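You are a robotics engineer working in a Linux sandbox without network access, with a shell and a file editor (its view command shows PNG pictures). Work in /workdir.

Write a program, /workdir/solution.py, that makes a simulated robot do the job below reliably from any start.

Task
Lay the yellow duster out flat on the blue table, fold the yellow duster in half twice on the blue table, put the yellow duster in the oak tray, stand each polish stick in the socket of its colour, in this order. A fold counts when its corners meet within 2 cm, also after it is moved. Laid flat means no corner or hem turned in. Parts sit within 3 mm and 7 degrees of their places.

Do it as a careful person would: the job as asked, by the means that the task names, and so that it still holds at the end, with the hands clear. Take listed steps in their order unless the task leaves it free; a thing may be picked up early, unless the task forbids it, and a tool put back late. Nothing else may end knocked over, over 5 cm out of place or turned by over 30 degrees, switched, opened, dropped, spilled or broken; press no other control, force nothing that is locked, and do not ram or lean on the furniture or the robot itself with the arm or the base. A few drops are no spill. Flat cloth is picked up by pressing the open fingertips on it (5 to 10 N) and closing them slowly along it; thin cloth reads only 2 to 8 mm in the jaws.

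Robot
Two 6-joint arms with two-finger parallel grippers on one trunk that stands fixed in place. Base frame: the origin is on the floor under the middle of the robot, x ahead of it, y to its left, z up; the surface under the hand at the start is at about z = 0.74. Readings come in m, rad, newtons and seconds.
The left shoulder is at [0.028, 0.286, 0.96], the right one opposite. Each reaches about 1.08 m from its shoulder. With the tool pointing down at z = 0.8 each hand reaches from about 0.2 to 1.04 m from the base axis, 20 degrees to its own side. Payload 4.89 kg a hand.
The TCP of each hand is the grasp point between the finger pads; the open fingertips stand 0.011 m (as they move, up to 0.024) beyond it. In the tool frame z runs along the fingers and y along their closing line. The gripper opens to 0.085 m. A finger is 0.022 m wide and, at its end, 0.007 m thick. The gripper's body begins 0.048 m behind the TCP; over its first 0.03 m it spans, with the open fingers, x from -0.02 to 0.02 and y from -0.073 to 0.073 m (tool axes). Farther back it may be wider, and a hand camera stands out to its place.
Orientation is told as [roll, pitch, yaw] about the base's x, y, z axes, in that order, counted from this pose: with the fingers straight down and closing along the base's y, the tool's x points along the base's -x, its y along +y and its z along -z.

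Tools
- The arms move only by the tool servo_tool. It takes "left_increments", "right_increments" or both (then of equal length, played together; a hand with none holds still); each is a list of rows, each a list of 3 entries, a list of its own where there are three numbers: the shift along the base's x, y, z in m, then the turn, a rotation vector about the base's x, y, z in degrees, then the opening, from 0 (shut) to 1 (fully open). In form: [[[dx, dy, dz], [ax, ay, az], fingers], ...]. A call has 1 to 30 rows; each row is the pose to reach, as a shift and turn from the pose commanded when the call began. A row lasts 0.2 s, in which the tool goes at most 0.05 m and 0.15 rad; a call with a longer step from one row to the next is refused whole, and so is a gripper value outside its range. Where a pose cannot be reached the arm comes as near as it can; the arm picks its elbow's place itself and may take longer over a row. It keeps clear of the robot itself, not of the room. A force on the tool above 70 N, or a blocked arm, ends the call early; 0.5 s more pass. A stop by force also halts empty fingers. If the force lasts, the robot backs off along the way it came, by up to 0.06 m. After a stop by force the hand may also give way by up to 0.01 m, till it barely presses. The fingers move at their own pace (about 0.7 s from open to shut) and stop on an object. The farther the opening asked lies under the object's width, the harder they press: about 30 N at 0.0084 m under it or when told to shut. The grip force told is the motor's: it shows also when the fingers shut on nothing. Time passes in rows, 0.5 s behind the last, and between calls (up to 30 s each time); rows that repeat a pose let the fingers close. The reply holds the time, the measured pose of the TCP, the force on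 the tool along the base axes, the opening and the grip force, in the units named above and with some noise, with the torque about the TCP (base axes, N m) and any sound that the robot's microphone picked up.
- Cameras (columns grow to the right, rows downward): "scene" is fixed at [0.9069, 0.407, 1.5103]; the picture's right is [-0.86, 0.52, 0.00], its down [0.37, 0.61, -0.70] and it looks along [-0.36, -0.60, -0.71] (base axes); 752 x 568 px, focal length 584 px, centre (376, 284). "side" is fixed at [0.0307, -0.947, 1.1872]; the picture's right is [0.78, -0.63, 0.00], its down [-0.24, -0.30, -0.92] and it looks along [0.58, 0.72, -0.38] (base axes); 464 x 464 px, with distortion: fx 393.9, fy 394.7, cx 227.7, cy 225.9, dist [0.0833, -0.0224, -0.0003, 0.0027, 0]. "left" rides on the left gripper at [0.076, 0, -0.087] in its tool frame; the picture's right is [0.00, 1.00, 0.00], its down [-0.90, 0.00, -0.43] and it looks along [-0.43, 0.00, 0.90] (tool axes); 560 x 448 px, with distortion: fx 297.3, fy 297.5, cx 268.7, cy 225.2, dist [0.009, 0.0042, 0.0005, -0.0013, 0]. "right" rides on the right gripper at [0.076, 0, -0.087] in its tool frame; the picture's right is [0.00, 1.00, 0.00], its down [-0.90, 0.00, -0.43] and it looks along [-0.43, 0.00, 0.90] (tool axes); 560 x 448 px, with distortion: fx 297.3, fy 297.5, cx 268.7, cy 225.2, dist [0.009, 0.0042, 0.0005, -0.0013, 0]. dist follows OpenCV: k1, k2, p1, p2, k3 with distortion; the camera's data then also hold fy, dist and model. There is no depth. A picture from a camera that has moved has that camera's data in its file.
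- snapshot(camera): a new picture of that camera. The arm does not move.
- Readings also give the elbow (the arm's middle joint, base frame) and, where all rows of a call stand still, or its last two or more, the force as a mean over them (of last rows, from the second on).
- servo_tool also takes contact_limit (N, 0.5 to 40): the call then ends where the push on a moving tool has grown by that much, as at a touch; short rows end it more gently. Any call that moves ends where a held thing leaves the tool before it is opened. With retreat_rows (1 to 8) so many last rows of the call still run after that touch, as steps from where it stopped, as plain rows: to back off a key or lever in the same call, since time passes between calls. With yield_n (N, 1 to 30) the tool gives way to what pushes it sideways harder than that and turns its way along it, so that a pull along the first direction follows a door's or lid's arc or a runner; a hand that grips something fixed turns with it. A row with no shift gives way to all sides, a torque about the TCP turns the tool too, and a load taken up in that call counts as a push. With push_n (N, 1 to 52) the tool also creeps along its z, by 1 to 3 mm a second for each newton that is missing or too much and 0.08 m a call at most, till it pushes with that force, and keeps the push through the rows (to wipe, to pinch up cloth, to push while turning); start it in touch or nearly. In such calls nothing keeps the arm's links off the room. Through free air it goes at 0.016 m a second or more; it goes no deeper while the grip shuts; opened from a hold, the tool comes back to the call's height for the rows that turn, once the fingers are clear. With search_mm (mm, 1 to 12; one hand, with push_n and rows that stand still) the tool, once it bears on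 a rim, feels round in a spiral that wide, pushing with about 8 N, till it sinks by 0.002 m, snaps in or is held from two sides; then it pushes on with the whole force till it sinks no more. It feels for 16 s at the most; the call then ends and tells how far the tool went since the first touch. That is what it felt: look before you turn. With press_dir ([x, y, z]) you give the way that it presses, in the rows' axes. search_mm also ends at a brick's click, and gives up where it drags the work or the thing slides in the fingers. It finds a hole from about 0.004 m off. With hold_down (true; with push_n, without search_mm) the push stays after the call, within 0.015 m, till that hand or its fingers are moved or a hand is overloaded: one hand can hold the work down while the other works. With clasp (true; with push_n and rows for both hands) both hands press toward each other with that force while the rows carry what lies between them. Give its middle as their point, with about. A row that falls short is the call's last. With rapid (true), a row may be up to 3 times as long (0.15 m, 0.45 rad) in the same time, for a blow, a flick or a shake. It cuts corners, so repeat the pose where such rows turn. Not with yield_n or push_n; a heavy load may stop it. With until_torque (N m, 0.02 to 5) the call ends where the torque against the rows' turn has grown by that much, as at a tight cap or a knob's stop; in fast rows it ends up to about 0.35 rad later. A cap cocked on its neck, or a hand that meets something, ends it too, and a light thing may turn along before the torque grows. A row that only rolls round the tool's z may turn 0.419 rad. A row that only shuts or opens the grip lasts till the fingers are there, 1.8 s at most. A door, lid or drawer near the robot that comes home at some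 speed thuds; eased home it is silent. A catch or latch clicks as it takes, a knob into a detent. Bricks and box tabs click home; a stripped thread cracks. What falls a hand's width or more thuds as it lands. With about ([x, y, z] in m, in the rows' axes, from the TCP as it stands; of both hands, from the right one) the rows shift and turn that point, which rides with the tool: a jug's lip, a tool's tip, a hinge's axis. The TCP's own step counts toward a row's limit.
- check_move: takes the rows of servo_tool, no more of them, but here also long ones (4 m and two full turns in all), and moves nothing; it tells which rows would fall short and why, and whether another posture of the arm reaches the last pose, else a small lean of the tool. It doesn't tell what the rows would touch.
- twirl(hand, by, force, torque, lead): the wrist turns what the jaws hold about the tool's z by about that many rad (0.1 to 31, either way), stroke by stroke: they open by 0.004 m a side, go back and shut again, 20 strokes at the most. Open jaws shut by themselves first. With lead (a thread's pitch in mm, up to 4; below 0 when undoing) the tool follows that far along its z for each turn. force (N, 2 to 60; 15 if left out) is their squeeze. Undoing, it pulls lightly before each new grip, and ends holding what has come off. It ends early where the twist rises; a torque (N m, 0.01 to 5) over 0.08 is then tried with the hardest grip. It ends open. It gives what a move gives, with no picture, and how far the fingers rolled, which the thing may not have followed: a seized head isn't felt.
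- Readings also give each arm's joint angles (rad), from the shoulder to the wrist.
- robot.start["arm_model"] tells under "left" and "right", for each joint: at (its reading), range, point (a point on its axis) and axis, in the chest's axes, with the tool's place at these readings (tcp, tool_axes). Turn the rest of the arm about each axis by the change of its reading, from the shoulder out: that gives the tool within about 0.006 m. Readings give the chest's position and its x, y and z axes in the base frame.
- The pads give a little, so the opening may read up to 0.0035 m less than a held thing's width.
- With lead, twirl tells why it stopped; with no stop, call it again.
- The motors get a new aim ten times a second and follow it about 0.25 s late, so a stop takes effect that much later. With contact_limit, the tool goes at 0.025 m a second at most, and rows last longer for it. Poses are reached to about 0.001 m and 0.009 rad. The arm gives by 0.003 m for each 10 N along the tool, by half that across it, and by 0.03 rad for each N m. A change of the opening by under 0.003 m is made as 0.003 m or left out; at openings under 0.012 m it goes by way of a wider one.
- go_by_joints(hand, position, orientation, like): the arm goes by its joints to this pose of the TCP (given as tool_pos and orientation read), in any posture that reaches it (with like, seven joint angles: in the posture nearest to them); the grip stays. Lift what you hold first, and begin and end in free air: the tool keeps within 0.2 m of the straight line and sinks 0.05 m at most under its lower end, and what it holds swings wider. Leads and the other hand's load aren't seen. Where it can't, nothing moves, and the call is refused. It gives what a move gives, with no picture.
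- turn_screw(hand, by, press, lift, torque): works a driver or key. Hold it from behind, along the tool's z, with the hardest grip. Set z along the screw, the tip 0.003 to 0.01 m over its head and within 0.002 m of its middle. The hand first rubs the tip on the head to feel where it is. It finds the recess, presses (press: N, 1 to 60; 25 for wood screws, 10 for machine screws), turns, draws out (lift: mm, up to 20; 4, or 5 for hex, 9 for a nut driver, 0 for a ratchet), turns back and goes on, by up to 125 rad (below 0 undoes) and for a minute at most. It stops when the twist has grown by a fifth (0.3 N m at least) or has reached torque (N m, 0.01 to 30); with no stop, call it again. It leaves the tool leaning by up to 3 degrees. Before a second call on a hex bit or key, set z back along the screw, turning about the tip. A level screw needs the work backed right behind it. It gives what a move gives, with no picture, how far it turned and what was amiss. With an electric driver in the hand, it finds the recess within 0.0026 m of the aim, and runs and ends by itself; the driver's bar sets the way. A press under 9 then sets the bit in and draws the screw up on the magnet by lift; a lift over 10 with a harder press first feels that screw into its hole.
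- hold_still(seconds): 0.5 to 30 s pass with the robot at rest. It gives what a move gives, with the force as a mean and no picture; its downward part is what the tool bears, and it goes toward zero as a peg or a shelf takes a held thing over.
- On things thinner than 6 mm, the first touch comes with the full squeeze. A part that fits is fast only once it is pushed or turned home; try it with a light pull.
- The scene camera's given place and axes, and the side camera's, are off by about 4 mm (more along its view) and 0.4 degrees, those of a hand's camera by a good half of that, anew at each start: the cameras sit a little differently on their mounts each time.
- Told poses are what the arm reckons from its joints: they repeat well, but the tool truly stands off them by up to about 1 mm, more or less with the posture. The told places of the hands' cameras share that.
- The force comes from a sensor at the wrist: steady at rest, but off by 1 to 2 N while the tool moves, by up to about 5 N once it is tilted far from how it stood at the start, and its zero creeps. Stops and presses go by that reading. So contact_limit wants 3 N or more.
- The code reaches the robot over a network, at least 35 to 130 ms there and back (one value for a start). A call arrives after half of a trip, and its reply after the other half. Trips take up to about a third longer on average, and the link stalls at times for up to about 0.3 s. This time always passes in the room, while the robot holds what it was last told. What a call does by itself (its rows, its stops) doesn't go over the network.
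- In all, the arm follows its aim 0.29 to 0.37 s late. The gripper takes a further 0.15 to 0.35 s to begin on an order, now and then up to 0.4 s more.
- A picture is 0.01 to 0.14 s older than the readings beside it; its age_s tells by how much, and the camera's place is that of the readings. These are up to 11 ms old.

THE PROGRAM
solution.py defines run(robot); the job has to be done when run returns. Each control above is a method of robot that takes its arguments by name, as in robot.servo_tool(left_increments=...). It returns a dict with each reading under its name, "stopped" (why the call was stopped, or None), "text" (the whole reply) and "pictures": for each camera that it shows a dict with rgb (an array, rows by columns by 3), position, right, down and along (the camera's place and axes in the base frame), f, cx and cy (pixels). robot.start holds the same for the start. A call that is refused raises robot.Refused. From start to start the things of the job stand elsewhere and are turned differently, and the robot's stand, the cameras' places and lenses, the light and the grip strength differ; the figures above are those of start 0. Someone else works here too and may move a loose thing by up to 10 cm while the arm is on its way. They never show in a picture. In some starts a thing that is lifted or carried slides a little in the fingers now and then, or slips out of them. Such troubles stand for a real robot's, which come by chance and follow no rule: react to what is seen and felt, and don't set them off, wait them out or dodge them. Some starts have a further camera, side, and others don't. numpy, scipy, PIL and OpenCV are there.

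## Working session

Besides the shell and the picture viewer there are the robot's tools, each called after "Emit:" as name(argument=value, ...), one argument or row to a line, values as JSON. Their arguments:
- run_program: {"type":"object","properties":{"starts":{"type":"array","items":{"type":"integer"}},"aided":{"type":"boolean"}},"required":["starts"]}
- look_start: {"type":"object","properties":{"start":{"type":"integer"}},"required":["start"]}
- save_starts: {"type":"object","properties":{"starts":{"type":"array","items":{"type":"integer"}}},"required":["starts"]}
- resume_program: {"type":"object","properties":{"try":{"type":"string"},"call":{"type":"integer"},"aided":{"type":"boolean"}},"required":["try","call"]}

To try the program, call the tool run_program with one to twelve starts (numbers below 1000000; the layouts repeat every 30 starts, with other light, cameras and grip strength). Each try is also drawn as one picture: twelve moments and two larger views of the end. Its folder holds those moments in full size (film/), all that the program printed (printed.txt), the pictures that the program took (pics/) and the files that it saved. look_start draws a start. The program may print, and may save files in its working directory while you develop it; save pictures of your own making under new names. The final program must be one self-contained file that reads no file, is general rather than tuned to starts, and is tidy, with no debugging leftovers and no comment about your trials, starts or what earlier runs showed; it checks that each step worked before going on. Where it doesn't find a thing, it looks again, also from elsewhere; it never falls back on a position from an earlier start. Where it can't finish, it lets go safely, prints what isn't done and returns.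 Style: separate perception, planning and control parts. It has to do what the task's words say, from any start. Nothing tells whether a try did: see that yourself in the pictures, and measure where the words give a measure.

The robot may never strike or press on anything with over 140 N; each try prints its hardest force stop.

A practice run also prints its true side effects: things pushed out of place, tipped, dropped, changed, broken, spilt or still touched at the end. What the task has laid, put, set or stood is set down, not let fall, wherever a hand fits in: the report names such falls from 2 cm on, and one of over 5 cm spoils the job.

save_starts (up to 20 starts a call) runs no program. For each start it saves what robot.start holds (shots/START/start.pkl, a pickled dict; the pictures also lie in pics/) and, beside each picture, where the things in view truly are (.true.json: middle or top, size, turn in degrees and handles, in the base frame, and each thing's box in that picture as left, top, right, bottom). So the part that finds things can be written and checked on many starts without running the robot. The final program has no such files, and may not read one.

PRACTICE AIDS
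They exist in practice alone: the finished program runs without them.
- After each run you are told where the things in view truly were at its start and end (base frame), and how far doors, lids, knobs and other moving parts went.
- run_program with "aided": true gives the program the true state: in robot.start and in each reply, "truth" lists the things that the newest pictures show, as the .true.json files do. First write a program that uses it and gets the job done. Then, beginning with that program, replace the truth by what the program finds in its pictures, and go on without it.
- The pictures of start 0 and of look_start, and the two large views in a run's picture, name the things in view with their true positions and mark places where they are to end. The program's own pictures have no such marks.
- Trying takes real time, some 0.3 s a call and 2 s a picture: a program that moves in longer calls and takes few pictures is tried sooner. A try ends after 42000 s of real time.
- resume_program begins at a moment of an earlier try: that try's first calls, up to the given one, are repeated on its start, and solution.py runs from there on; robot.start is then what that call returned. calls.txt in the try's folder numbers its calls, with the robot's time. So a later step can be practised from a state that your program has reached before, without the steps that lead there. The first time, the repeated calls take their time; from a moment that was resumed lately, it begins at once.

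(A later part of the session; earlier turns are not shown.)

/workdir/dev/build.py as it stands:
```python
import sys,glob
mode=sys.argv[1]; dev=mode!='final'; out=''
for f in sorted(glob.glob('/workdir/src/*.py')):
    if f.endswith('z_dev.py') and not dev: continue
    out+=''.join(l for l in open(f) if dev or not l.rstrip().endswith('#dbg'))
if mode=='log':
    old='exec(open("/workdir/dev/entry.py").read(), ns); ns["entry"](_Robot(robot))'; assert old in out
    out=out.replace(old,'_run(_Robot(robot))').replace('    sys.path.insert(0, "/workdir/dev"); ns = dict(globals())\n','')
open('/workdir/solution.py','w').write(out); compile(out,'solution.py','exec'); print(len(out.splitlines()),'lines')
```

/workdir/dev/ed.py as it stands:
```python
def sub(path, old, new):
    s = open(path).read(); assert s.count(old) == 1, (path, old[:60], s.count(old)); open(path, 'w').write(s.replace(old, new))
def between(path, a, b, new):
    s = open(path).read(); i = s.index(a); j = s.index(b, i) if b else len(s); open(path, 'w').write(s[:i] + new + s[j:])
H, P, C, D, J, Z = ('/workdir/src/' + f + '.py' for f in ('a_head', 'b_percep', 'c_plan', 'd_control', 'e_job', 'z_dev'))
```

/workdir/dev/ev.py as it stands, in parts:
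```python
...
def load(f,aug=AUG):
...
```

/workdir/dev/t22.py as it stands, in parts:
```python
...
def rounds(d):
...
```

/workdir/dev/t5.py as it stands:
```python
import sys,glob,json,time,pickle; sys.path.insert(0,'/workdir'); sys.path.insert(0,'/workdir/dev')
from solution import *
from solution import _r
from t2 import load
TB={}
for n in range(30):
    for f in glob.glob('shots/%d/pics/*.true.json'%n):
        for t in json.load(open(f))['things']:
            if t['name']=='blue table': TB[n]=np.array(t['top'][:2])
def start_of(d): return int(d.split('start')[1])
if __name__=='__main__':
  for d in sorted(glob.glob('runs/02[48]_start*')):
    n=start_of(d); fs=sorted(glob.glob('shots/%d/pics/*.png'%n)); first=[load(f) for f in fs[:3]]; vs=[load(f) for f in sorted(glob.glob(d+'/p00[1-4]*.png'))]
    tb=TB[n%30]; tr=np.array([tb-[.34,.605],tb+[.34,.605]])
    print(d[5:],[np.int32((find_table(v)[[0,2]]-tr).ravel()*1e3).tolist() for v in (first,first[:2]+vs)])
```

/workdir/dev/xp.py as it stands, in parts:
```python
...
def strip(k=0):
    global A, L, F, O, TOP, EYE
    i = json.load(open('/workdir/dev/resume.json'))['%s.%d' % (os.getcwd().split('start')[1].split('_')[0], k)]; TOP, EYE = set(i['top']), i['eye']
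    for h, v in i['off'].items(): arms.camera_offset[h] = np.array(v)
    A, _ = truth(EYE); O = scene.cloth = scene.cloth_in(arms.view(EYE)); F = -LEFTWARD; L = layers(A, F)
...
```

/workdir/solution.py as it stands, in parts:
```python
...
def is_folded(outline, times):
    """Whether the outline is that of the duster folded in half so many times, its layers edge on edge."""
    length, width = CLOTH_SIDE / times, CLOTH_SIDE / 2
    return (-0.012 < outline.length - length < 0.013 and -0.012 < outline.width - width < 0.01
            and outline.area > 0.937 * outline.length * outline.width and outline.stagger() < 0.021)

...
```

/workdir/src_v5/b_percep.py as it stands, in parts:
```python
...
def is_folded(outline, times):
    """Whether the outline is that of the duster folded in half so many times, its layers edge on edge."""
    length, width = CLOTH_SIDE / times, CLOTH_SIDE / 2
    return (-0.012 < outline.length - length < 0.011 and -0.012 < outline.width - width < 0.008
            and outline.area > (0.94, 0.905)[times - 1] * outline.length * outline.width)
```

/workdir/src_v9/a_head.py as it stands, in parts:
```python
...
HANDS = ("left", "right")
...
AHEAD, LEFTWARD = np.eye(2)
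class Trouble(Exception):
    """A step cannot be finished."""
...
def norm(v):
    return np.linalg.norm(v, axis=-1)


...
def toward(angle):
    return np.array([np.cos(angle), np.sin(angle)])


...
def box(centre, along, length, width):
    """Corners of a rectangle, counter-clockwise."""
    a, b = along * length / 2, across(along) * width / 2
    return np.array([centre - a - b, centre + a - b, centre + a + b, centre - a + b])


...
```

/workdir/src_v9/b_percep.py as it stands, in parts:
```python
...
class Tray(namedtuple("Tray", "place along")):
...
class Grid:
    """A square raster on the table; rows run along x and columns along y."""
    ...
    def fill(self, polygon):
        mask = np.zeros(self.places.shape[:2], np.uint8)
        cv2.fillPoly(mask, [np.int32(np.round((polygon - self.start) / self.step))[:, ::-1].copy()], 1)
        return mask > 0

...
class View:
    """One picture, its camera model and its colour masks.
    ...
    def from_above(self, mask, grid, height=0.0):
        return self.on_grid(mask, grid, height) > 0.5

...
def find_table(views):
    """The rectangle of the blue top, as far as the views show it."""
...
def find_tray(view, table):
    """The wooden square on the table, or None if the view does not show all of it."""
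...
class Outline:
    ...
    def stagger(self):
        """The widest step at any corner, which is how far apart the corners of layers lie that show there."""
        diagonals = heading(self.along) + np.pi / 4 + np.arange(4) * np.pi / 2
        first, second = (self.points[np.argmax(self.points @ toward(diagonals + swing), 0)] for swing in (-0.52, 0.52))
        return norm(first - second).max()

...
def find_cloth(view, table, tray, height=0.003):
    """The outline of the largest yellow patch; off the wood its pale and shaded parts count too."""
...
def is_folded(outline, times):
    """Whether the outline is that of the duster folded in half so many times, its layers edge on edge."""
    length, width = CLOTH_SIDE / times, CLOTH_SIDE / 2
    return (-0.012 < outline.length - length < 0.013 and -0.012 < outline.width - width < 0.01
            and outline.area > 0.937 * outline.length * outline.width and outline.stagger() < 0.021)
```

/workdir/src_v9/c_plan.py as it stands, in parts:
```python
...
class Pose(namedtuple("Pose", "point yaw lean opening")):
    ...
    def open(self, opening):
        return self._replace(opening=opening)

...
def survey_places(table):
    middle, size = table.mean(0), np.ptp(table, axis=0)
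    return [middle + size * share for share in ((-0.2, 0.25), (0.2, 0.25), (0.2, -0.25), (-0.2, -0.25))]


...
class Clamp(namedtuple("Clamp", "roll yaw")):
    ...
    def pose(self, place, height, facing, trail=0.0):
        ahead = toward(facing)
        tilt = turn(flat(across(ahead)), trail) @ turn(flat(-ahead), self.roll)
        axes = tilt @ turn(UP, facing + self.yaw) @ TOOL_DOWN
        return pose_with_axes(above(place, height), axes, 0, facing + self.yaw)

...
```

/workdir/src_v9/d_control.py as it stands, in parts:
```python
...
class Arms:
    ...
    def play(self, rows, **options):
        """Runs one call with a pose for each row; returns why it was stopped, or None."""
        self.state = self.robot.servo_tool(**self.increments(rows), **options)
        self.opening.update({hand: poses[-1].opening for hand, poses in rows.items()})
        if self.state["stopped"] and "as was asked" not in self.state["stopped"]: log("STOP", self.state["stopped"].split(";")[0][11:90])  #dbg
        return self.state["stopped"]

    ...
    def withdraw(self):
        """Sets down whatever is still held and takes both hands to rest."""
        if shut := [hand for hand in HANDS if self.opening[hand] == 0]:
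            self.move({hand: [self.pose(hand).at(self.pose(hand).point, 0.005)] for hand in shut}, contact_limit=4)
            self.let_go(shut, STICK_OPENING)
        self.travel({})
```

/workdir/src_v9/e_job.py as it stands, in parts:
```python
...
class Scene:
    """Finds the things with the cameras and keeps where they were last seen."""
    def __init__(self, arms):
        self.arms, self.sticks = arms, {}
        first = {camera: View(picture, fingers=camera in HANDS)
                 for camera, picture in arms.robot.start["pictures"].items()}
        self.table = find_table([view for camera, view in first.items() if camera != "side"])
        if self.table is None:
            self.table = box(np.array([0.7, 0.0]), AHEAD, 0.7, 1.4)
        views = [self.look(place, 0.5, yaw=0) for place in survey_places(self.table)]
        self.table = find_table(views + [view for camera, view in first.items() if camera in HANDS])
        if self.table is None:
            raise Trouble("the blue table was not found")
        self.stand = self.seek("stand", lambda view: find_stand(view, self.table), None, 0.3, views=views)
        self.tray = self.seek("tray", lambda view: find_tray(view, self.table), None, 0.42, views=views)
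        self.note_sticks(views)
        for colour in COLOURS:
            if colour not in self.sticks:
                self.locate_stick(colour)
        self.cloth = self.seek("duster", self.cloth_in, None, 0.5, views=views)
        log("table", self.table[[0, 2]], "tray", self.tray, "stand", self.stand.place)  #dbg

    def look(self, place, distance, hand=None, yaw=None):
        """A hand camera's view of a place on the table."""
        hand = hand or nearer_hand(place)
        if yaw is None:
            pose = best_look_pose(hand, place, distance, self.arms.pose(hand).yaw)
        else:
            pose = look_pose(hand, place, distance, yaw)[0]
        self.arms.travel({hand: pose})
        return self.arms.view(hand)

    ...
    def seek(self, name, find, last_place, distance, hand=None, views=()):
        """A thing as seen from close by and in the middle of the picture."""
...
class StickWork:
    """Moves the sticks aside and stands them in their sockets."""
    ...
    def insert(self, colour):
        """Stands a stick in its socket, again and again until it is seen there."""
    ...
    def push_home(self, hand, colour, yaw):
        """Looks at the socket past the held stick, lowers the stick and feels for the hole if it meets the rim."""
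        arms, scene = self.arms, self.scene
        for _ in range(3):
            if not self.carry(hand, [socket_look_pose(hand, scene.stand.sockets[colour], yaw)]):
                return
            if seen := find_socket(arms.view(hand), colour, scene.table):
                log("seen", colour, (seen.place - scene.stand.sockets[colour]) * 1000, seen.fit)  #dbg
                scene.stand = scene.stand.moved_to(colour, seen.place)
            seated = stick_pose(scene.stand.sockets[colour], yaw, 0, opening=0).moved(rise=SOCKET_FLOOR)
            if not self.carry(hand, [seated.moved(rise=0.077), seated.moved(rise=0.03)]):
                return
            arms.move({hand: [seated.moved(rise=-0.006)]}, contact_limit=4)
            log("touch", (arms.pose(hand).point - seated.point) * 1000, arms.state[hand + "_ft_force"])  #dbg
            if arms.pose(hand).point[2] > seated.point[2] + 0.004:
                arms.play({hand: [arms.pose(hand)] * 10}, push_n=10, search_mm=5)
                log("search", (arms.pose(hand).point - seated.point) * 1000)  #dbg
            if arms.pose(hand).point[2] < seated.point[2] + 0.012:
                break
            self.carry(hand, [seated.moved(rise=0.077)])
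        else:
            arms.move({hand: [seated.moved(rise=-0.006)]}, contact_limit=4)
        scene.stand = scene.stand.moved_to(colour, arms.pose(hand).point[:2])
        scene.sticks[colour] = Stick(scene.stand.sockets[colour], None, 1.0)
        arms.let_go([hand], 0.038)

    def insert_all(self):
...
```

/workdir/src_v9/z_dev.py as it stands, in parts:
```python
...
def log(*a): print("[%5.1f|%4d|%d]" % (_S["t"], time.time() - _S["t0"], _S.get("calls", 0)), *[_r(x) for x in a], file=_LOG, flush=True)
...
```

```bash
cd /workdir && python3 - <<'EOF'
import sys; sys.path.insert(0,'/workdir/dev')
from ed import *
sub(J,'''            if arms.pose(hand).point[2] > seated.point[2] + 0.004:
                arms.play({hand: [arms.pose(hand)] * 10}, push_n=10, search_mm=5)
                log("search", (arms.pose(hand).point - seated.point) * 1000)  #dbg
''','''            for feeling in ({}, {"search_mm": 2}, {"search_mm": 5}):        # a wide search drags the stand along
                if arms.pose(hand).point[2] > seated.point[2] + 0.002:
                    arms.play({hand: [arms.pose(hand)] * 10}, push_n=10, **feeling)
                    log("search", feeling, (arms.pose(hand).point - seated.point) * 1000, arms.state[hand + "_ft_force"])  #dbg
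''')
EOF
cat >> dev/xp.py <<'EOF'
def insertion():
    sc = Scene(arms); StickWork(arms, sc).insert_all(); arms.withdraw()
EOF
printf 'insertion()\ninsertion()\ninsertion()\n' > dev/queue.txt; python3 dev/build.py dev
```

```text
2103 lines
```

Emit:
resume_program(
  try="082_start273",
  call=214,
  aided=true,
)

```text
start 273: the program ran to its end; ended at 692 s after 101 calls; force stops 0; side effects: none; picture: runs/084_start273/film.png
truly, at the start (base frame, m): yellow duster middle [0.432, 0.181, 0.759], its own corners [[0.487, 0.233, 0.741], [0.461, 0.085, 0.741], [0.419, 0.15, 0.766], [0.421, 0.258, 0.751]], 30% lying open; blue table top [0.648, -0.055, 0.74], turned -90.0 degrees; duster tray top [0.452, -0.393, 0.745], turned -81.0 degrees; red polish stick middle [0.74, 0.219, 0.77], turned -138.0 degrees; white polish stick middle [0.717, 0.046, 0.77], turned 5.0 degrees; green polish stick middle [0.536, 0.004, 0.77], turned 135.0 degrees; blue polish stick middle [0.681, 0.404, 0.77], turned 15.0 degrees; polish stick stand middle [0.638, -0.345, 0.754], turned -90.0 degrees; oak tray middle [0.452, -0.393, 0.754], turned -81.0 degrees
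truly, at the end (base frame, m): yellow duster middle [0.444, -0.395, 0.75], its own corners [[0.363, -0.334, 0.749], [0.367, -0.333, 0.746], [0.365, -0.343, 0.746], [0.369, -0.34, 0.762]], 27% lying open; blue table top [0.648, -0.055, 0.74], turned -90.0 degrees; duster tray top [0.452, -0.393, 0.745], turned -81.0 degrees; red polish stick middle [0.638, -0.273, 0.778], turned -138.0 degrees; white polish stick middle [0.638, -0.321, 0.778], turned 6.0 degrees; green polish stick middle [0.638, -0.369, 0.778], turned 135.0 degrees; blue polish stick middle [0.638, -0.417, 0.778], turned 15.0 degrees; oak tray middle [0.452, -0.393, 0.754], turned -81.0 degrees; polish stick stand middle [0.638, -0.345, 0.754], turned -90.0 degrees
```

Emit:
resume_program(
  try="082_start270",
  call=227,
  aided=true,
)

```text
start 270: the program ran to its end; ended at 709 s after 88 calls; force stops 0; side effects: none; picture: runs/085_start270/film.png
truly, at the start (base frame, m): yellow duster middle [0.487, -0.053, 0.76], its own corners [[0.517, 0.044, 0.742], [0.574, -0.115, 0.741], [0.405, -0.068, 0.77], [0.454, 0.042, 0.741]], 35% lying open; blue table top [0.698, -0.255, 0.74], turned -90.0 degrees; duster tray top [0.517, -0.585, 0.745], turned -97.0 degrees; red polish stick middle [0.795, 0.106, 0.77], turned 141.0 degrees; white polish stick middle [0.885, -0.004, 0.77], turned 74.0 degrees; green polish stick middle [0.699, 0.087, 0.77], turned -125.0 degrees; blue polish stick middle [0.632, 0.178, 0.77], turned -30.0 degrees; polish stick stand middle [0.688, -0.545, 0.754], turned -90.0 degrees; oak tray middle [0.517, -0.585, 0.754], turned -97.0 degrees
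truly, at the end (base frame, m): yellow duster middle [0.514, -0.586, 0.749], its own corners [[0.46, -0.507, 0.748], [0.457, -0.507, 0.749], [0.453, -0.512, 0.751], [0.456, -0.509, 0.747]], 27% lying open; blue table top [0.698, -0.255, 0.74], turned -90.0 degrees; duster tray top [0.517, -0.585, 0.745], turned -97.0 degrees; red polish stick middle [0.689, -0.473, 0.778], turned 141.0 degrees; white polish stick middle [0.688, -0.521, 0.778], turned 74.0 degrees; green polish stick middle [0.689, -0.569, 0.778], turned -124.0 degrees; blue polish stick middle [0.688, -0.617, 0.778], turned -33.0 degrees; oak tray middle [0.517, -0.585, 0.754], turned -97.0 degrees; polish stick stand middle [0.688, -0.545, 0.754], turned -90.0 degrees
```

```bash
cd /workdir && for d in $(ls -d runs/08[4-9]*); do echo "== $d"; grep -hE "camera offset|seen|touch|search|STOP|Error|Trouble" $d/log.txt | sed 's/^\[[^]]*\] //' | cut -c1-110; done
```

```text
== runs/084_start273
camera offset right [-0.918, 1.536]
seen white [0.207, 0.045] 0.984
touch [0.075, -0.226, -1.0] [0.4, -0.6, 1.6]
seen red [0.292, 0.427] 0.949
touch [0.09, 0.122, -0.5] [0.1, -0.1, 1.7]
seen green [-0.241, 0.574] 0.963
touch [-0.197, 0.922, -0.3] [0.6, -0.1, 2.9]
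seen blue [-0.096, 0.43] 0.979
touch [0.313, 0.592, -0.8] [-0.2, 0.4, 1.7]
== runs/085_start270
camera offset right [-0.747, -2.143]
seen white [-0.18, 0.454] 0.979
touch [0.061, -0.514, -0.8] [0.2, -0.3, 2.1]
seen blue [0.266, 0.173] 0.963
touch [-0.278, 1.234, 18.2] [-0.5, 1.4, 0.0]
search {} [0.022, 1.458, 0.4] [-1.4, 4.2, 4.2]
seen red [0.346, 0.639] 0.962
touch [-0.233, -0.122, -0.1] [-0.4, 0.1, 1.3]
seen green [-0.189, 0.747] 0.967
touch [0.19, 0.337, 0.4] [-0.2, 0.8, 2.3]
```

```bash
cd /workdir && ls -d runs/08[3-9]* | tail -4 && diff -r src src_v9; cat dev/queue.txt; echo; tail -3 solution.py; printf 'insertion()\ninsertion()\ninsertion()\n' > dev/queue.txt; python3 dev/build.py dev; grep -n "snapshot" runs/083_start321/calls.txt | awk '$2>600 && $2<680' | head -20
```

```text
runs/083_start322
runs/083_start323
runs/084_start273
runs/085_start270
diff -r src/e_job.py src_v9/e_job.py
283,286c283,285
<             for feeling in ({}, {"search_mm": 2}, {"search_mm": 5}):        # a wide search drags the stand along
<                 if arms.pose(hand).point[2] > seated.point[2] + 0.002:
<                     arms.play({hand: [arms.pose(hand)] * 10}, push_n=10, **feeling)
<                     log("search", feeling, (arms.pose(hand).point - seated.point) * 1000, arms.state[hand + "_ft_force"])  #dbg
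---
>             if arms.pose(hand).point[2] > seated.point[2] + 0.004:
>                 arms.play({hand: [arms.pose(hand)] * 10}, push_n=10, search_mm=5)
>                 log("search", (arms.pose(hand).point - seated.point) * 1000)  #dbg
insertion()
        exec(open("/workdir/dev/entry.py").read(), ns); ns["entry"](_Robot(robot))
    except Exception: log(traceback.format_exc()[-900:])
    log("END")
2103 lines
266:266 612.1 s snapshot
273:273 626.7 s snapshot
275:275 629.5 s snapshot
277:277 632.0 s snapshot
279:279 634.8 s snapshot
281:281 636.6 s snapshot
284:284 643.5 s snapshot
286:286 645.4 s snapshot
288:288 647.2 s snapshot
294:294 656.2 s snapshot
301:301 671.5 s snapshot
303:303 673.1 s snapshot
305:305 675.3 s snapshot
```

Emit:
resume_program(
  try="082_start281",
  call=199,
  aided=true,
)

```text
start 281: the program ran to its end; ended at 661 s after 121 calls; force stops 0; side effects: none; picture: runs/086_start281/film.png
truly, at the start (base frame, m): yellow duster middle [0.544, 0.212, 0.758], its own corners [[0.595, 0.286, 0.741], [0.6, 0.121, 0.741], [0.495, 0.213, 0.758], [0.495, 0.284, 0.741]], 33% lying open; blue table top [0.748, -0.105, 0.74], turned -90.0 degrees; duster tray top [0.555, -0.443, 0.745], turned -73.0 degrees; red polish stick middle [0.86, 0.02, 0.77], turned 94.0 degrees; white polish stick middle [0.809, 0.068, 0.77], turned -47.0 degrees; green polish stick middle [0.734, 0.153, 0.77], turned 41.0 degrees; blue polish stick middle [0.891, 0.157, 0.77], turned 19.0 degrees; polish stick stand middle [0.738, -0.395, 0.754], turned -90.0 degrees; oak tray middle [0.555, -0.443, 0.754], turned -73.0 degrees
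truly, at the end (base frame, m): yellow duster middle [0.557, -0.447, 0.749], its own corners [[0.472, -0.399, 0.756], [0.473, -0.396, 0.748], [0.474, -0.397, 0.747], [0.473, -0.401, 0.746]], 27% lying open; blue table top [0.748, -0.105, 0.74], turned -90.0 degrees; duster tray top [0.555, -0.443, 0.745], turned -73.0 degrees; red polish stick middle [0.738, -0.324, 0.778], turned 94.0 degrees; white polish stick middle [0.738, -0.371, 0.778], turned -48.0 degrees; green polish stick middle [0.738, -0.42, 0.778], turned 40.0 degrees; blue polish stick middle [0.738, -0.466, 0.778], turned 19.0 degrees; oak tray middle [0.555, -0.443, 0.754], turned -73.0 degrees
```

Emit:
resume_program(
  try="083_start321",
  call=277,
  aided=true,
)

```text
start 321: the program ran to its end; ended at 690 s after 36 calls; force stops 0; side effects: none; picture: runs/087_start321/film.png
truly, at the start (base frame, m): yellow duster middle [0.456, 0.145, 0.758], its own corners [[0.505, 0.198, 0.741], [0.517, 0.066, 0.741], [0.404, 0.154, 0.772], [0.429, 0.22, 0.741]], 35% lying open; blue table top [0.698, -0.105, 0.74], turned -90.0 degrees; duster tray top [0.524, -0.312, 0.745], turned -98.0 degrees; red polish stick middle [0.776, -0.013, 0.77], turned -79.0 degrees; white polish stick middle [0.578, -0.034, 0.77], turned -114.0 degrees; green polish stick middle [0.832, 0.256, 0.77], turned 6.0 degrees; blue polish stick middle [0.702, 0.341, 0.77], turned -57.0 degrees; oak tray middle [0.524, -0.312, 0.754], turned -98.0 degrees; polish stick stand middle [0.688, -0.395, 0.754], turned -90.0 degrees
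truly, at the end (base frame, m): yellow duster middle [0.522, -0.318, 0.749], its own corners [[0.469, -0.235, 0.747], [0.467, -0.241, 0.746], [0.466, -0.237, 0.75], [0.472, -0.234, 0.748]], 27% lying open; blue table top [0.698, -0.105, 0.74], turned -90.0 degrees; duster tray top [0.524, -0.312, 0.745], turned -98.0 degrees; red polish stick middle [0.802, -0.275, 0.77], turned -79.0 degrees; white polish stick middle [0.882, -0.275, 0.77], turned -120.0 degrees; green polish stick middle [0.841, 0.365, 0.77], turned 6.0 degrees; blue polish stick middle [0.702, 0.341, 0.77], turned -57.0 degrees; polish stick stand middle [0.688, -0.395, 0.754], turned -90.0 degrees; oak tray middle [0.524, -0.312, 0.754], turned -98.0 degrees; lantern plinth middle [0.618, -0.89, 0.808], turned -90.0 degrees
```

```bash
cd /workdir && for d in $(ls -d runs/08[6-9]*); do echo "== $d"; grep -hE "camera offset|seen|touch|search|STOP|Error|Trouble" $d/log.txt | sed 's/^\[[^]]*\] //' | cut -c1-110; done
```

```text
== runs/086_start281
camera offset right [-0.43, -2.203]
seen red [-0.063, 0.401] 0.94
touch [0.474, 0.205, 18.2] [-0.2, 0.4, -0.6]
search {} [0.479, 0.374, 0.4] [-3.5, 0.8, 8.8]
seen green [-0.046, 0.493] 0.978
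touch [-0.05, 0.047, 0.6] [-0.7, 0.3, 1.3]
seen blue [0.471, 0.325] 0.967
touch [-0.366, 0.481, -0.7] [-1.0, 0.2, 2.0]
seen white [0.04, 0.107] 0.98
touch [0.21, 0.211, 0.0] [0.6, 0.2, 1.1]
== runs/087_start321
    raise Trouble(f"the {name} was not found")
<run_path>.Trouble: the tray was not found
```

```bash
cd /workdir; python3 dev/build.py dev; cat > dev/t43.py <<'EOF'
# share of the tray that counts as yellow, with and without the duster
import sys; sys.path.insert(0,'/workdir/dev')
from t22 import *
from multiprocessing import Pool
def job(f):
    d=json.load(open(f[:-3]+'json')); T={t['name']:t for t in (d.get('truth') if 'runs' in f else json.load(open(f[:-4]+'.true.json'))['things']) or []}
    if 'oak tray' not in T: return None
    t=T['oak tray']; c=np.array(t['centre'][:2])
    if norm(c-d['position'][:2])>.5*(d['position'][2]-.74): return None
    d['rgb']=cv2.imread(f)[...,::-1].copy(); v=View(d,fingers=True); g=Grid(c,.2,.002); m=g.fill(box(c,toward(np.radians(t['yaw'])),.22,.22))
    if v.from_above(v.clear,g,.028)[m].mean()<.9: return None
    inn='yellow duster' in T and norm(c-T['yellow duster']['centre'][:2])<.25
    return inn,v.from_above(v.masks['yellow'],g,.028)[m].mean(),f
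if __name__=='__main__':
    F=[f for r in sys.argv[1:] for f in glob.glob('runs/%s_start*/p[0-9]*_[lr]*.png'%r)]+[f for f in glob.glob('shots/*/pics/*.png') if 'left' in f or 'right' in f]
    R=sorted(filter(None,Pool(4).map(job,F)))
    for inn in (False,True): X=[r for r in R if r[0]==inn]; print('duster near' if inn else 'empty',len(X),[(round(float(r[1]),2),r[2][5:24]) for r in X[-5:]])
EOF
python3 dev/t43.py 074 081 082 087; python3 - <<'EOF'
import sys,glob,json,cv2,numpy as np
sys.path.insert(0,'/workdir'); import solution as S
f=glob.glob('runs/087_start321/p005_*.png')[0]; d=json.load(open(f[:-3]+'json')); im=cv2.imread(f); d['rgb']=im[...,::-1].copy(); v=S.View(d,fingers=True)
o=im.copy(); o[v.masks['warm']]=(0,0,160); o[v.masks['yellow']]=(0,200,0); cv2.imwrite('v/a.jpg',np.hstack([im,o]))
V=[]
for f in sorted(glob.glob('runs/087_start321/p0*.png')):
    d=json.load(open(f[:-3]+'json')); d['rgb']=cv2.imread(f)[...,::-1].copy(); V.append(S.View(d,fingers='scene' not in f))
t=S.find_table(V[1:5]); print('table',np.round(t[[0,2]],3).tolist()); true=S.box(np.array([.698,-.105]),S.AHEAD,.68,1.21)
print([int(bool(S.find_tray(v,t))) for v in V],[int(bool(S.find_tray(v,true))) for v in V])
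EOF
```

```text
2103 lines
empty 133 [(0.0, '/26/pics/000_right.'), (0.0, '/29/pics/000_right.'), (0.0, '/32/pics/000_right.'), (0.0, '/39/pics/000_right.'), (0.0, '/9/pics/000_right.p')]
duster near 55 [(0.42, '074_start215/p034_r'), (0.42, '082_start277/p036_r'), (0.42, '082_start282/p044_r'), (0.42, '081_start246/p040_r'), (0.42, '074_start223/p034_r')]
table [[0.445, -0.715], [1.04, 0.5]]
[0, 0, 0, 0, 0, 0, 0, 0, 0, 0, 0, 0, 0, 0, 0, 0, 0, 0] [0, 0, 0, 0, 0, 1, 0, 0, 0, 0, 0, 0, 0, 1, 0, 0, 0, 0]
```

View /workdir/v/a.jpg

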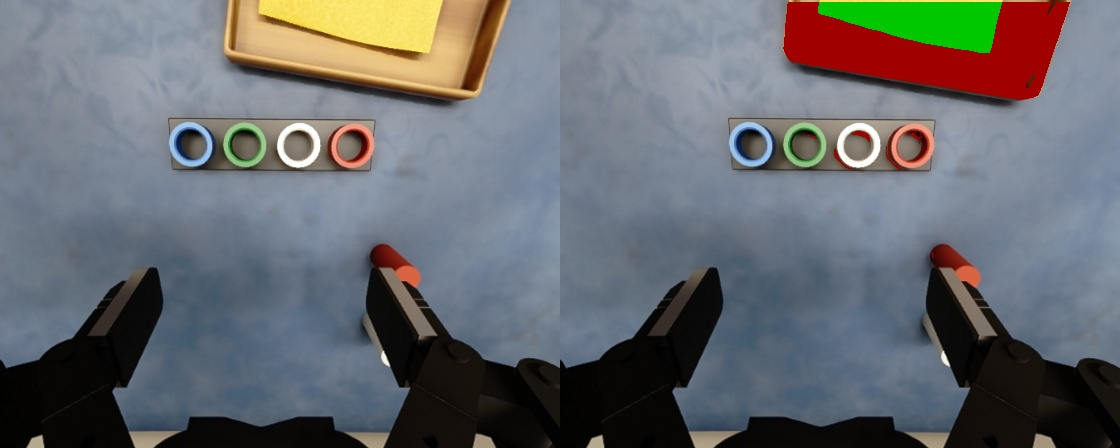

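```bash
cd /workdir && ls runs/087_start321/pics | head -4; cat > dev/t44.py <<'EOF'
# first table estimate and how far the survey would see past the true edges
import sys; sys.path.insert(0,'/workdir/dev')
from t22 import *
from multiprocessing import Pool
def job(d):
    n=int(d.split('/')[1]); st=pickle.load(open(d,'rb')); true=box(TB[n%30],AHEAD,.68,1.21)
    t=find_table([View(p,fingers=c in HANDS) for c,p in st['pictures'].items() if c!='side'])
    return n,(t-true)[[0,2]].ravel() if t is not None else np.full(4,9.)
if __name__=='__main__':
    R=Pool(4).map(job,glob.glob('shots/*/start.pkl')); E=np.array([r[1] for r in R])
    print(len(R),'near right far left'); print('min',o(E.min(0))); print('5%',o(np.percentile(E,5,0))); print('95%',o(np.percentile(E,95,0))); print('max',o(E.max(0)))
    V=[load(f) for f in sorted(glob.glob('runs/087_start321/p00[1-4]*.png'))]
    print([o(v.origin) for v in V]); print(o(find_table(V)[[0,2]]))
    X=[]
    for f in glob.glob('runs/0[678]*/log.txt'):
        if m:=re.search(r'table (\[\[.*?\]\])',open(f).read()): X.append((np.array(eval(m[1]))-box(TB[start_of(f[:-8])%30],AHEAD,.68,1.21)[[0,2]]).ravel())
    print(len(X),'after survey min',o(np.min(X,0)),'max',o(np.max(X,0)))
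EOF
python3 dev/t44.py; python3 - <<'EOF'
import glob,cv2,numpy as np
F=sorted(glob.glob('runs/087_start321/pics/*scene.png'))[:1]+sorted(glob.glob('runs/087_start321/p00[1-4]*.png'))
cv2.imwrite('v/a.jpg',np.hstack([cv2.resize(cv2.imread(f),(320,256)) for f in F]))
EOF
```

```text
325_right.json
325_right.png
326_scene.json
326_scene.png
140 near right far left
min -158 -45 -13 -38
5%  -3 -25   2   0
95%  17 240  17  20
max  22 312  32  35
['635 238 1240', '804 275 1201', '803 -298 1199', '636 -268 1239']
445 -715 1040 500
63 after survey min   2 -15   2   0 max  27 105  17  15
```

View /workdir/v/a.jpg

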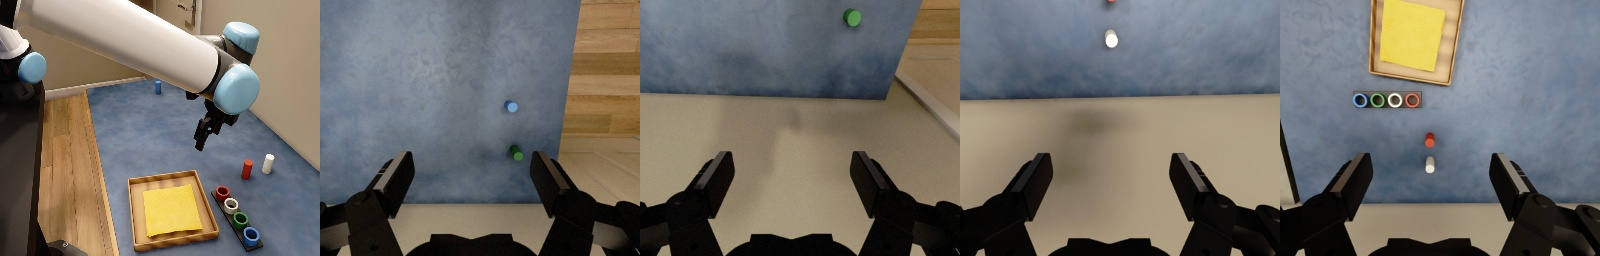

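```bash
cd /workdir && python3 - <<'EOF'
import sys; sys.path.insert(0,'/workdir/dev')
from ed import *
between(J,'''        first = {camera: View(picture''','''        self.stand = self.seek("stand"''','''        views = self.survey()
''')
sub(J,'''    def look(self, place, distance, hand=None, yaw=None):''','''    def survey(self):
        """Finds the table by looking over it, and again if it lies otherwise than thought; returns the last views."""
        first = {camera: View(picture, fingers=camera in HANDS)
                 for camera, picture in self.arms.robot.start["pictures"].items() if camera != "side"}
        self.table, seen = find_table(first.values()), [view for camera, view in first.items() if camera in HANDS]
        if self.table is None:
            self.table = box(np.array([0.7, 0.0]), AHEAD, 0.7, 1.4)        # all that the arms reach
        for _ in range(3):
            views = [self.look(place, 0.5, yaw=0) for place in survey_places(self.table)]
            seen += views
            guess, self.table = self.table, find_table(seen)
            if self.table is None:
                raise Trouble("the blue table was not found")
            if abs(self.table - guess).max() < 0.06:
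                break
        return views

    def look(self, place, distance, hand=None, yaw=None):''')
EOF
cat > dev/t45.py <<'EOF'
import sys; sys.path.insert(0,'/workdir/dev')
from t22 import *
from multiprocessing import Pool
def job(d):
    R=[]; table=box(TB[start_of(d)%30]+[.006,0],AHEAD,.668,1.21)
    for P,T,sec in rounds(d):
        if 'f1' in P:
            ol=find_cloth(load(glob.glob(d+'/p%03d*.png'%P['f1'])[0]),table,Tray(np.array([2,2.]),AHEAD),.006); B=T['f1']
            R.append((round(np.sort(norm(B[:,None]-B),1)[:,1].max()*1e3),round(ol.stagger()*1e3),round(ol.length*1e3),round(ol.width*1e3),'' if is_folded(ol,1) else '!'))
    return R
if __name__=='__main__':
    print(' '.join('g%d/s%d/%dx%d%s'%r for r in sorted(sum(Pool(4).map(job,[x for r in sys.argv[1:] for x in sorted(glob.glob('runs/%s_start*'%r))]),[]))))
EOF
python3 dev/build.py dev; python3 dev/t45.py 074 081 082
```

```text
2112 lines
g2/s8/298x153 g2/s10/295x152 g2/s13/296x152 g3/s6/296x152 g3/s8/294x151 g3/s10/295x153 g4/s6/296x152 g4/s7/294x151 g4/s8/293x151 g4/s8/295x151 g4/s8/295x152 g4/s8/297x152 g4/s8/298x154 g4/s9/295x152 g4/s9/295x152 g4/s11/296x152 g4/s19/299x154 g5/s4/295x154 g5/s5/294x151 g5/s8/292x150 g5/s8/298x153 g5/s8/300x153 g5/s10/296x152 g5/s10/297x152 g5/s15/296x151 g6/s6/291x150 g6/s6/292x151 g6/s10/298x152 g7/s6/295x152 g7/s8/296x152 g8/s7/297x154 g8/s10/302x155 g8/s14/296x153 g9/s6/291x150 g9/s6/301x154 g9/s9/296x155 g9/s11/299x152 g9/s15/299x152 g10/s8/302x153 g11/s8/299x153 g12/s8/295x150 g13/s6/295x154 g13/s14/303x154 g14/s11/295x152 g15/s39/300x152! g17/s6/300x154 g17/s8/298x154 g18/s4/291x151 g24/s22/295x151!
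```

```bash
cd /workdir && python3 - <<'EOF'
import sys; sys.path.insert(0,'/workdir/dev')
from ed import *
sub(P,'outline.length - length < 0.013','outline.length - length < 0.011')
sub(P,'outline.stagger() < 0.021','outline.stagger() < 0.019')
EOF
python3 dev/build.py final && awk 'length>120{print FNR": "$0}' solution.py; grep -nE "\blog\(|truth|dbg" solution.py | grep -v "np.log"; sed -n '/^class Scene/,/def look/p' solution.py; cp -r src src_v10; cp solution.py solution_v10.py
```

```text
2018 lines
class Scene:
    """Finds the things with the cameras and keeps where they were last seen."""

    def __init__(self, arms):
        self.arms, self.sticks = arms, {}
        views = self.survey()
        self.stand = self.seek("stand", lambda view: find_stand(view, self.table), None, 0.3, views=views)
        self.tray = self.seek("tray", lambda view: find_tray(view, self.table), None, 0.42, views=views)
        self.note_sticks(views)
        for colour in COLOURS:
            if colour not in self.sticks:
                self.locate_stick(colour)
        self.cloth = self.seek("duster", self.cloth_in, None, 0.5, views=views)

    def survey(self):
        """Finds the table by looking over it, and again if it lies otherwise than thought; returns the last views."""
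        first = {camera: View(picture, fingers=camera in HANDS)
                 for camera, picture in self.arms.robot.start["pictures"].items() if camera != "side"}
        self.table, seen = find_table(first.values()), [view for camera, view in first.items() if camera in HANDS]
        if self.table is None:
            self.table = box(np.array([0.7, 0.0]), AHEAD, 0.7, 1.4)        # all that the arms reach
        for _ in range(3):
            views = [self.look(place, 0.5, yaw=0) for place in survey_places(self.table)]
            seen += views
            guess, self.table = self.table, find_table(seen)
            if self.table is None:
                raise Trouble("the blue table was not found")
            if abs(self.table - guess).max() < 0.06:
                break
        return views

    def look(self, place, distance, hand=None, yaw=None):
```

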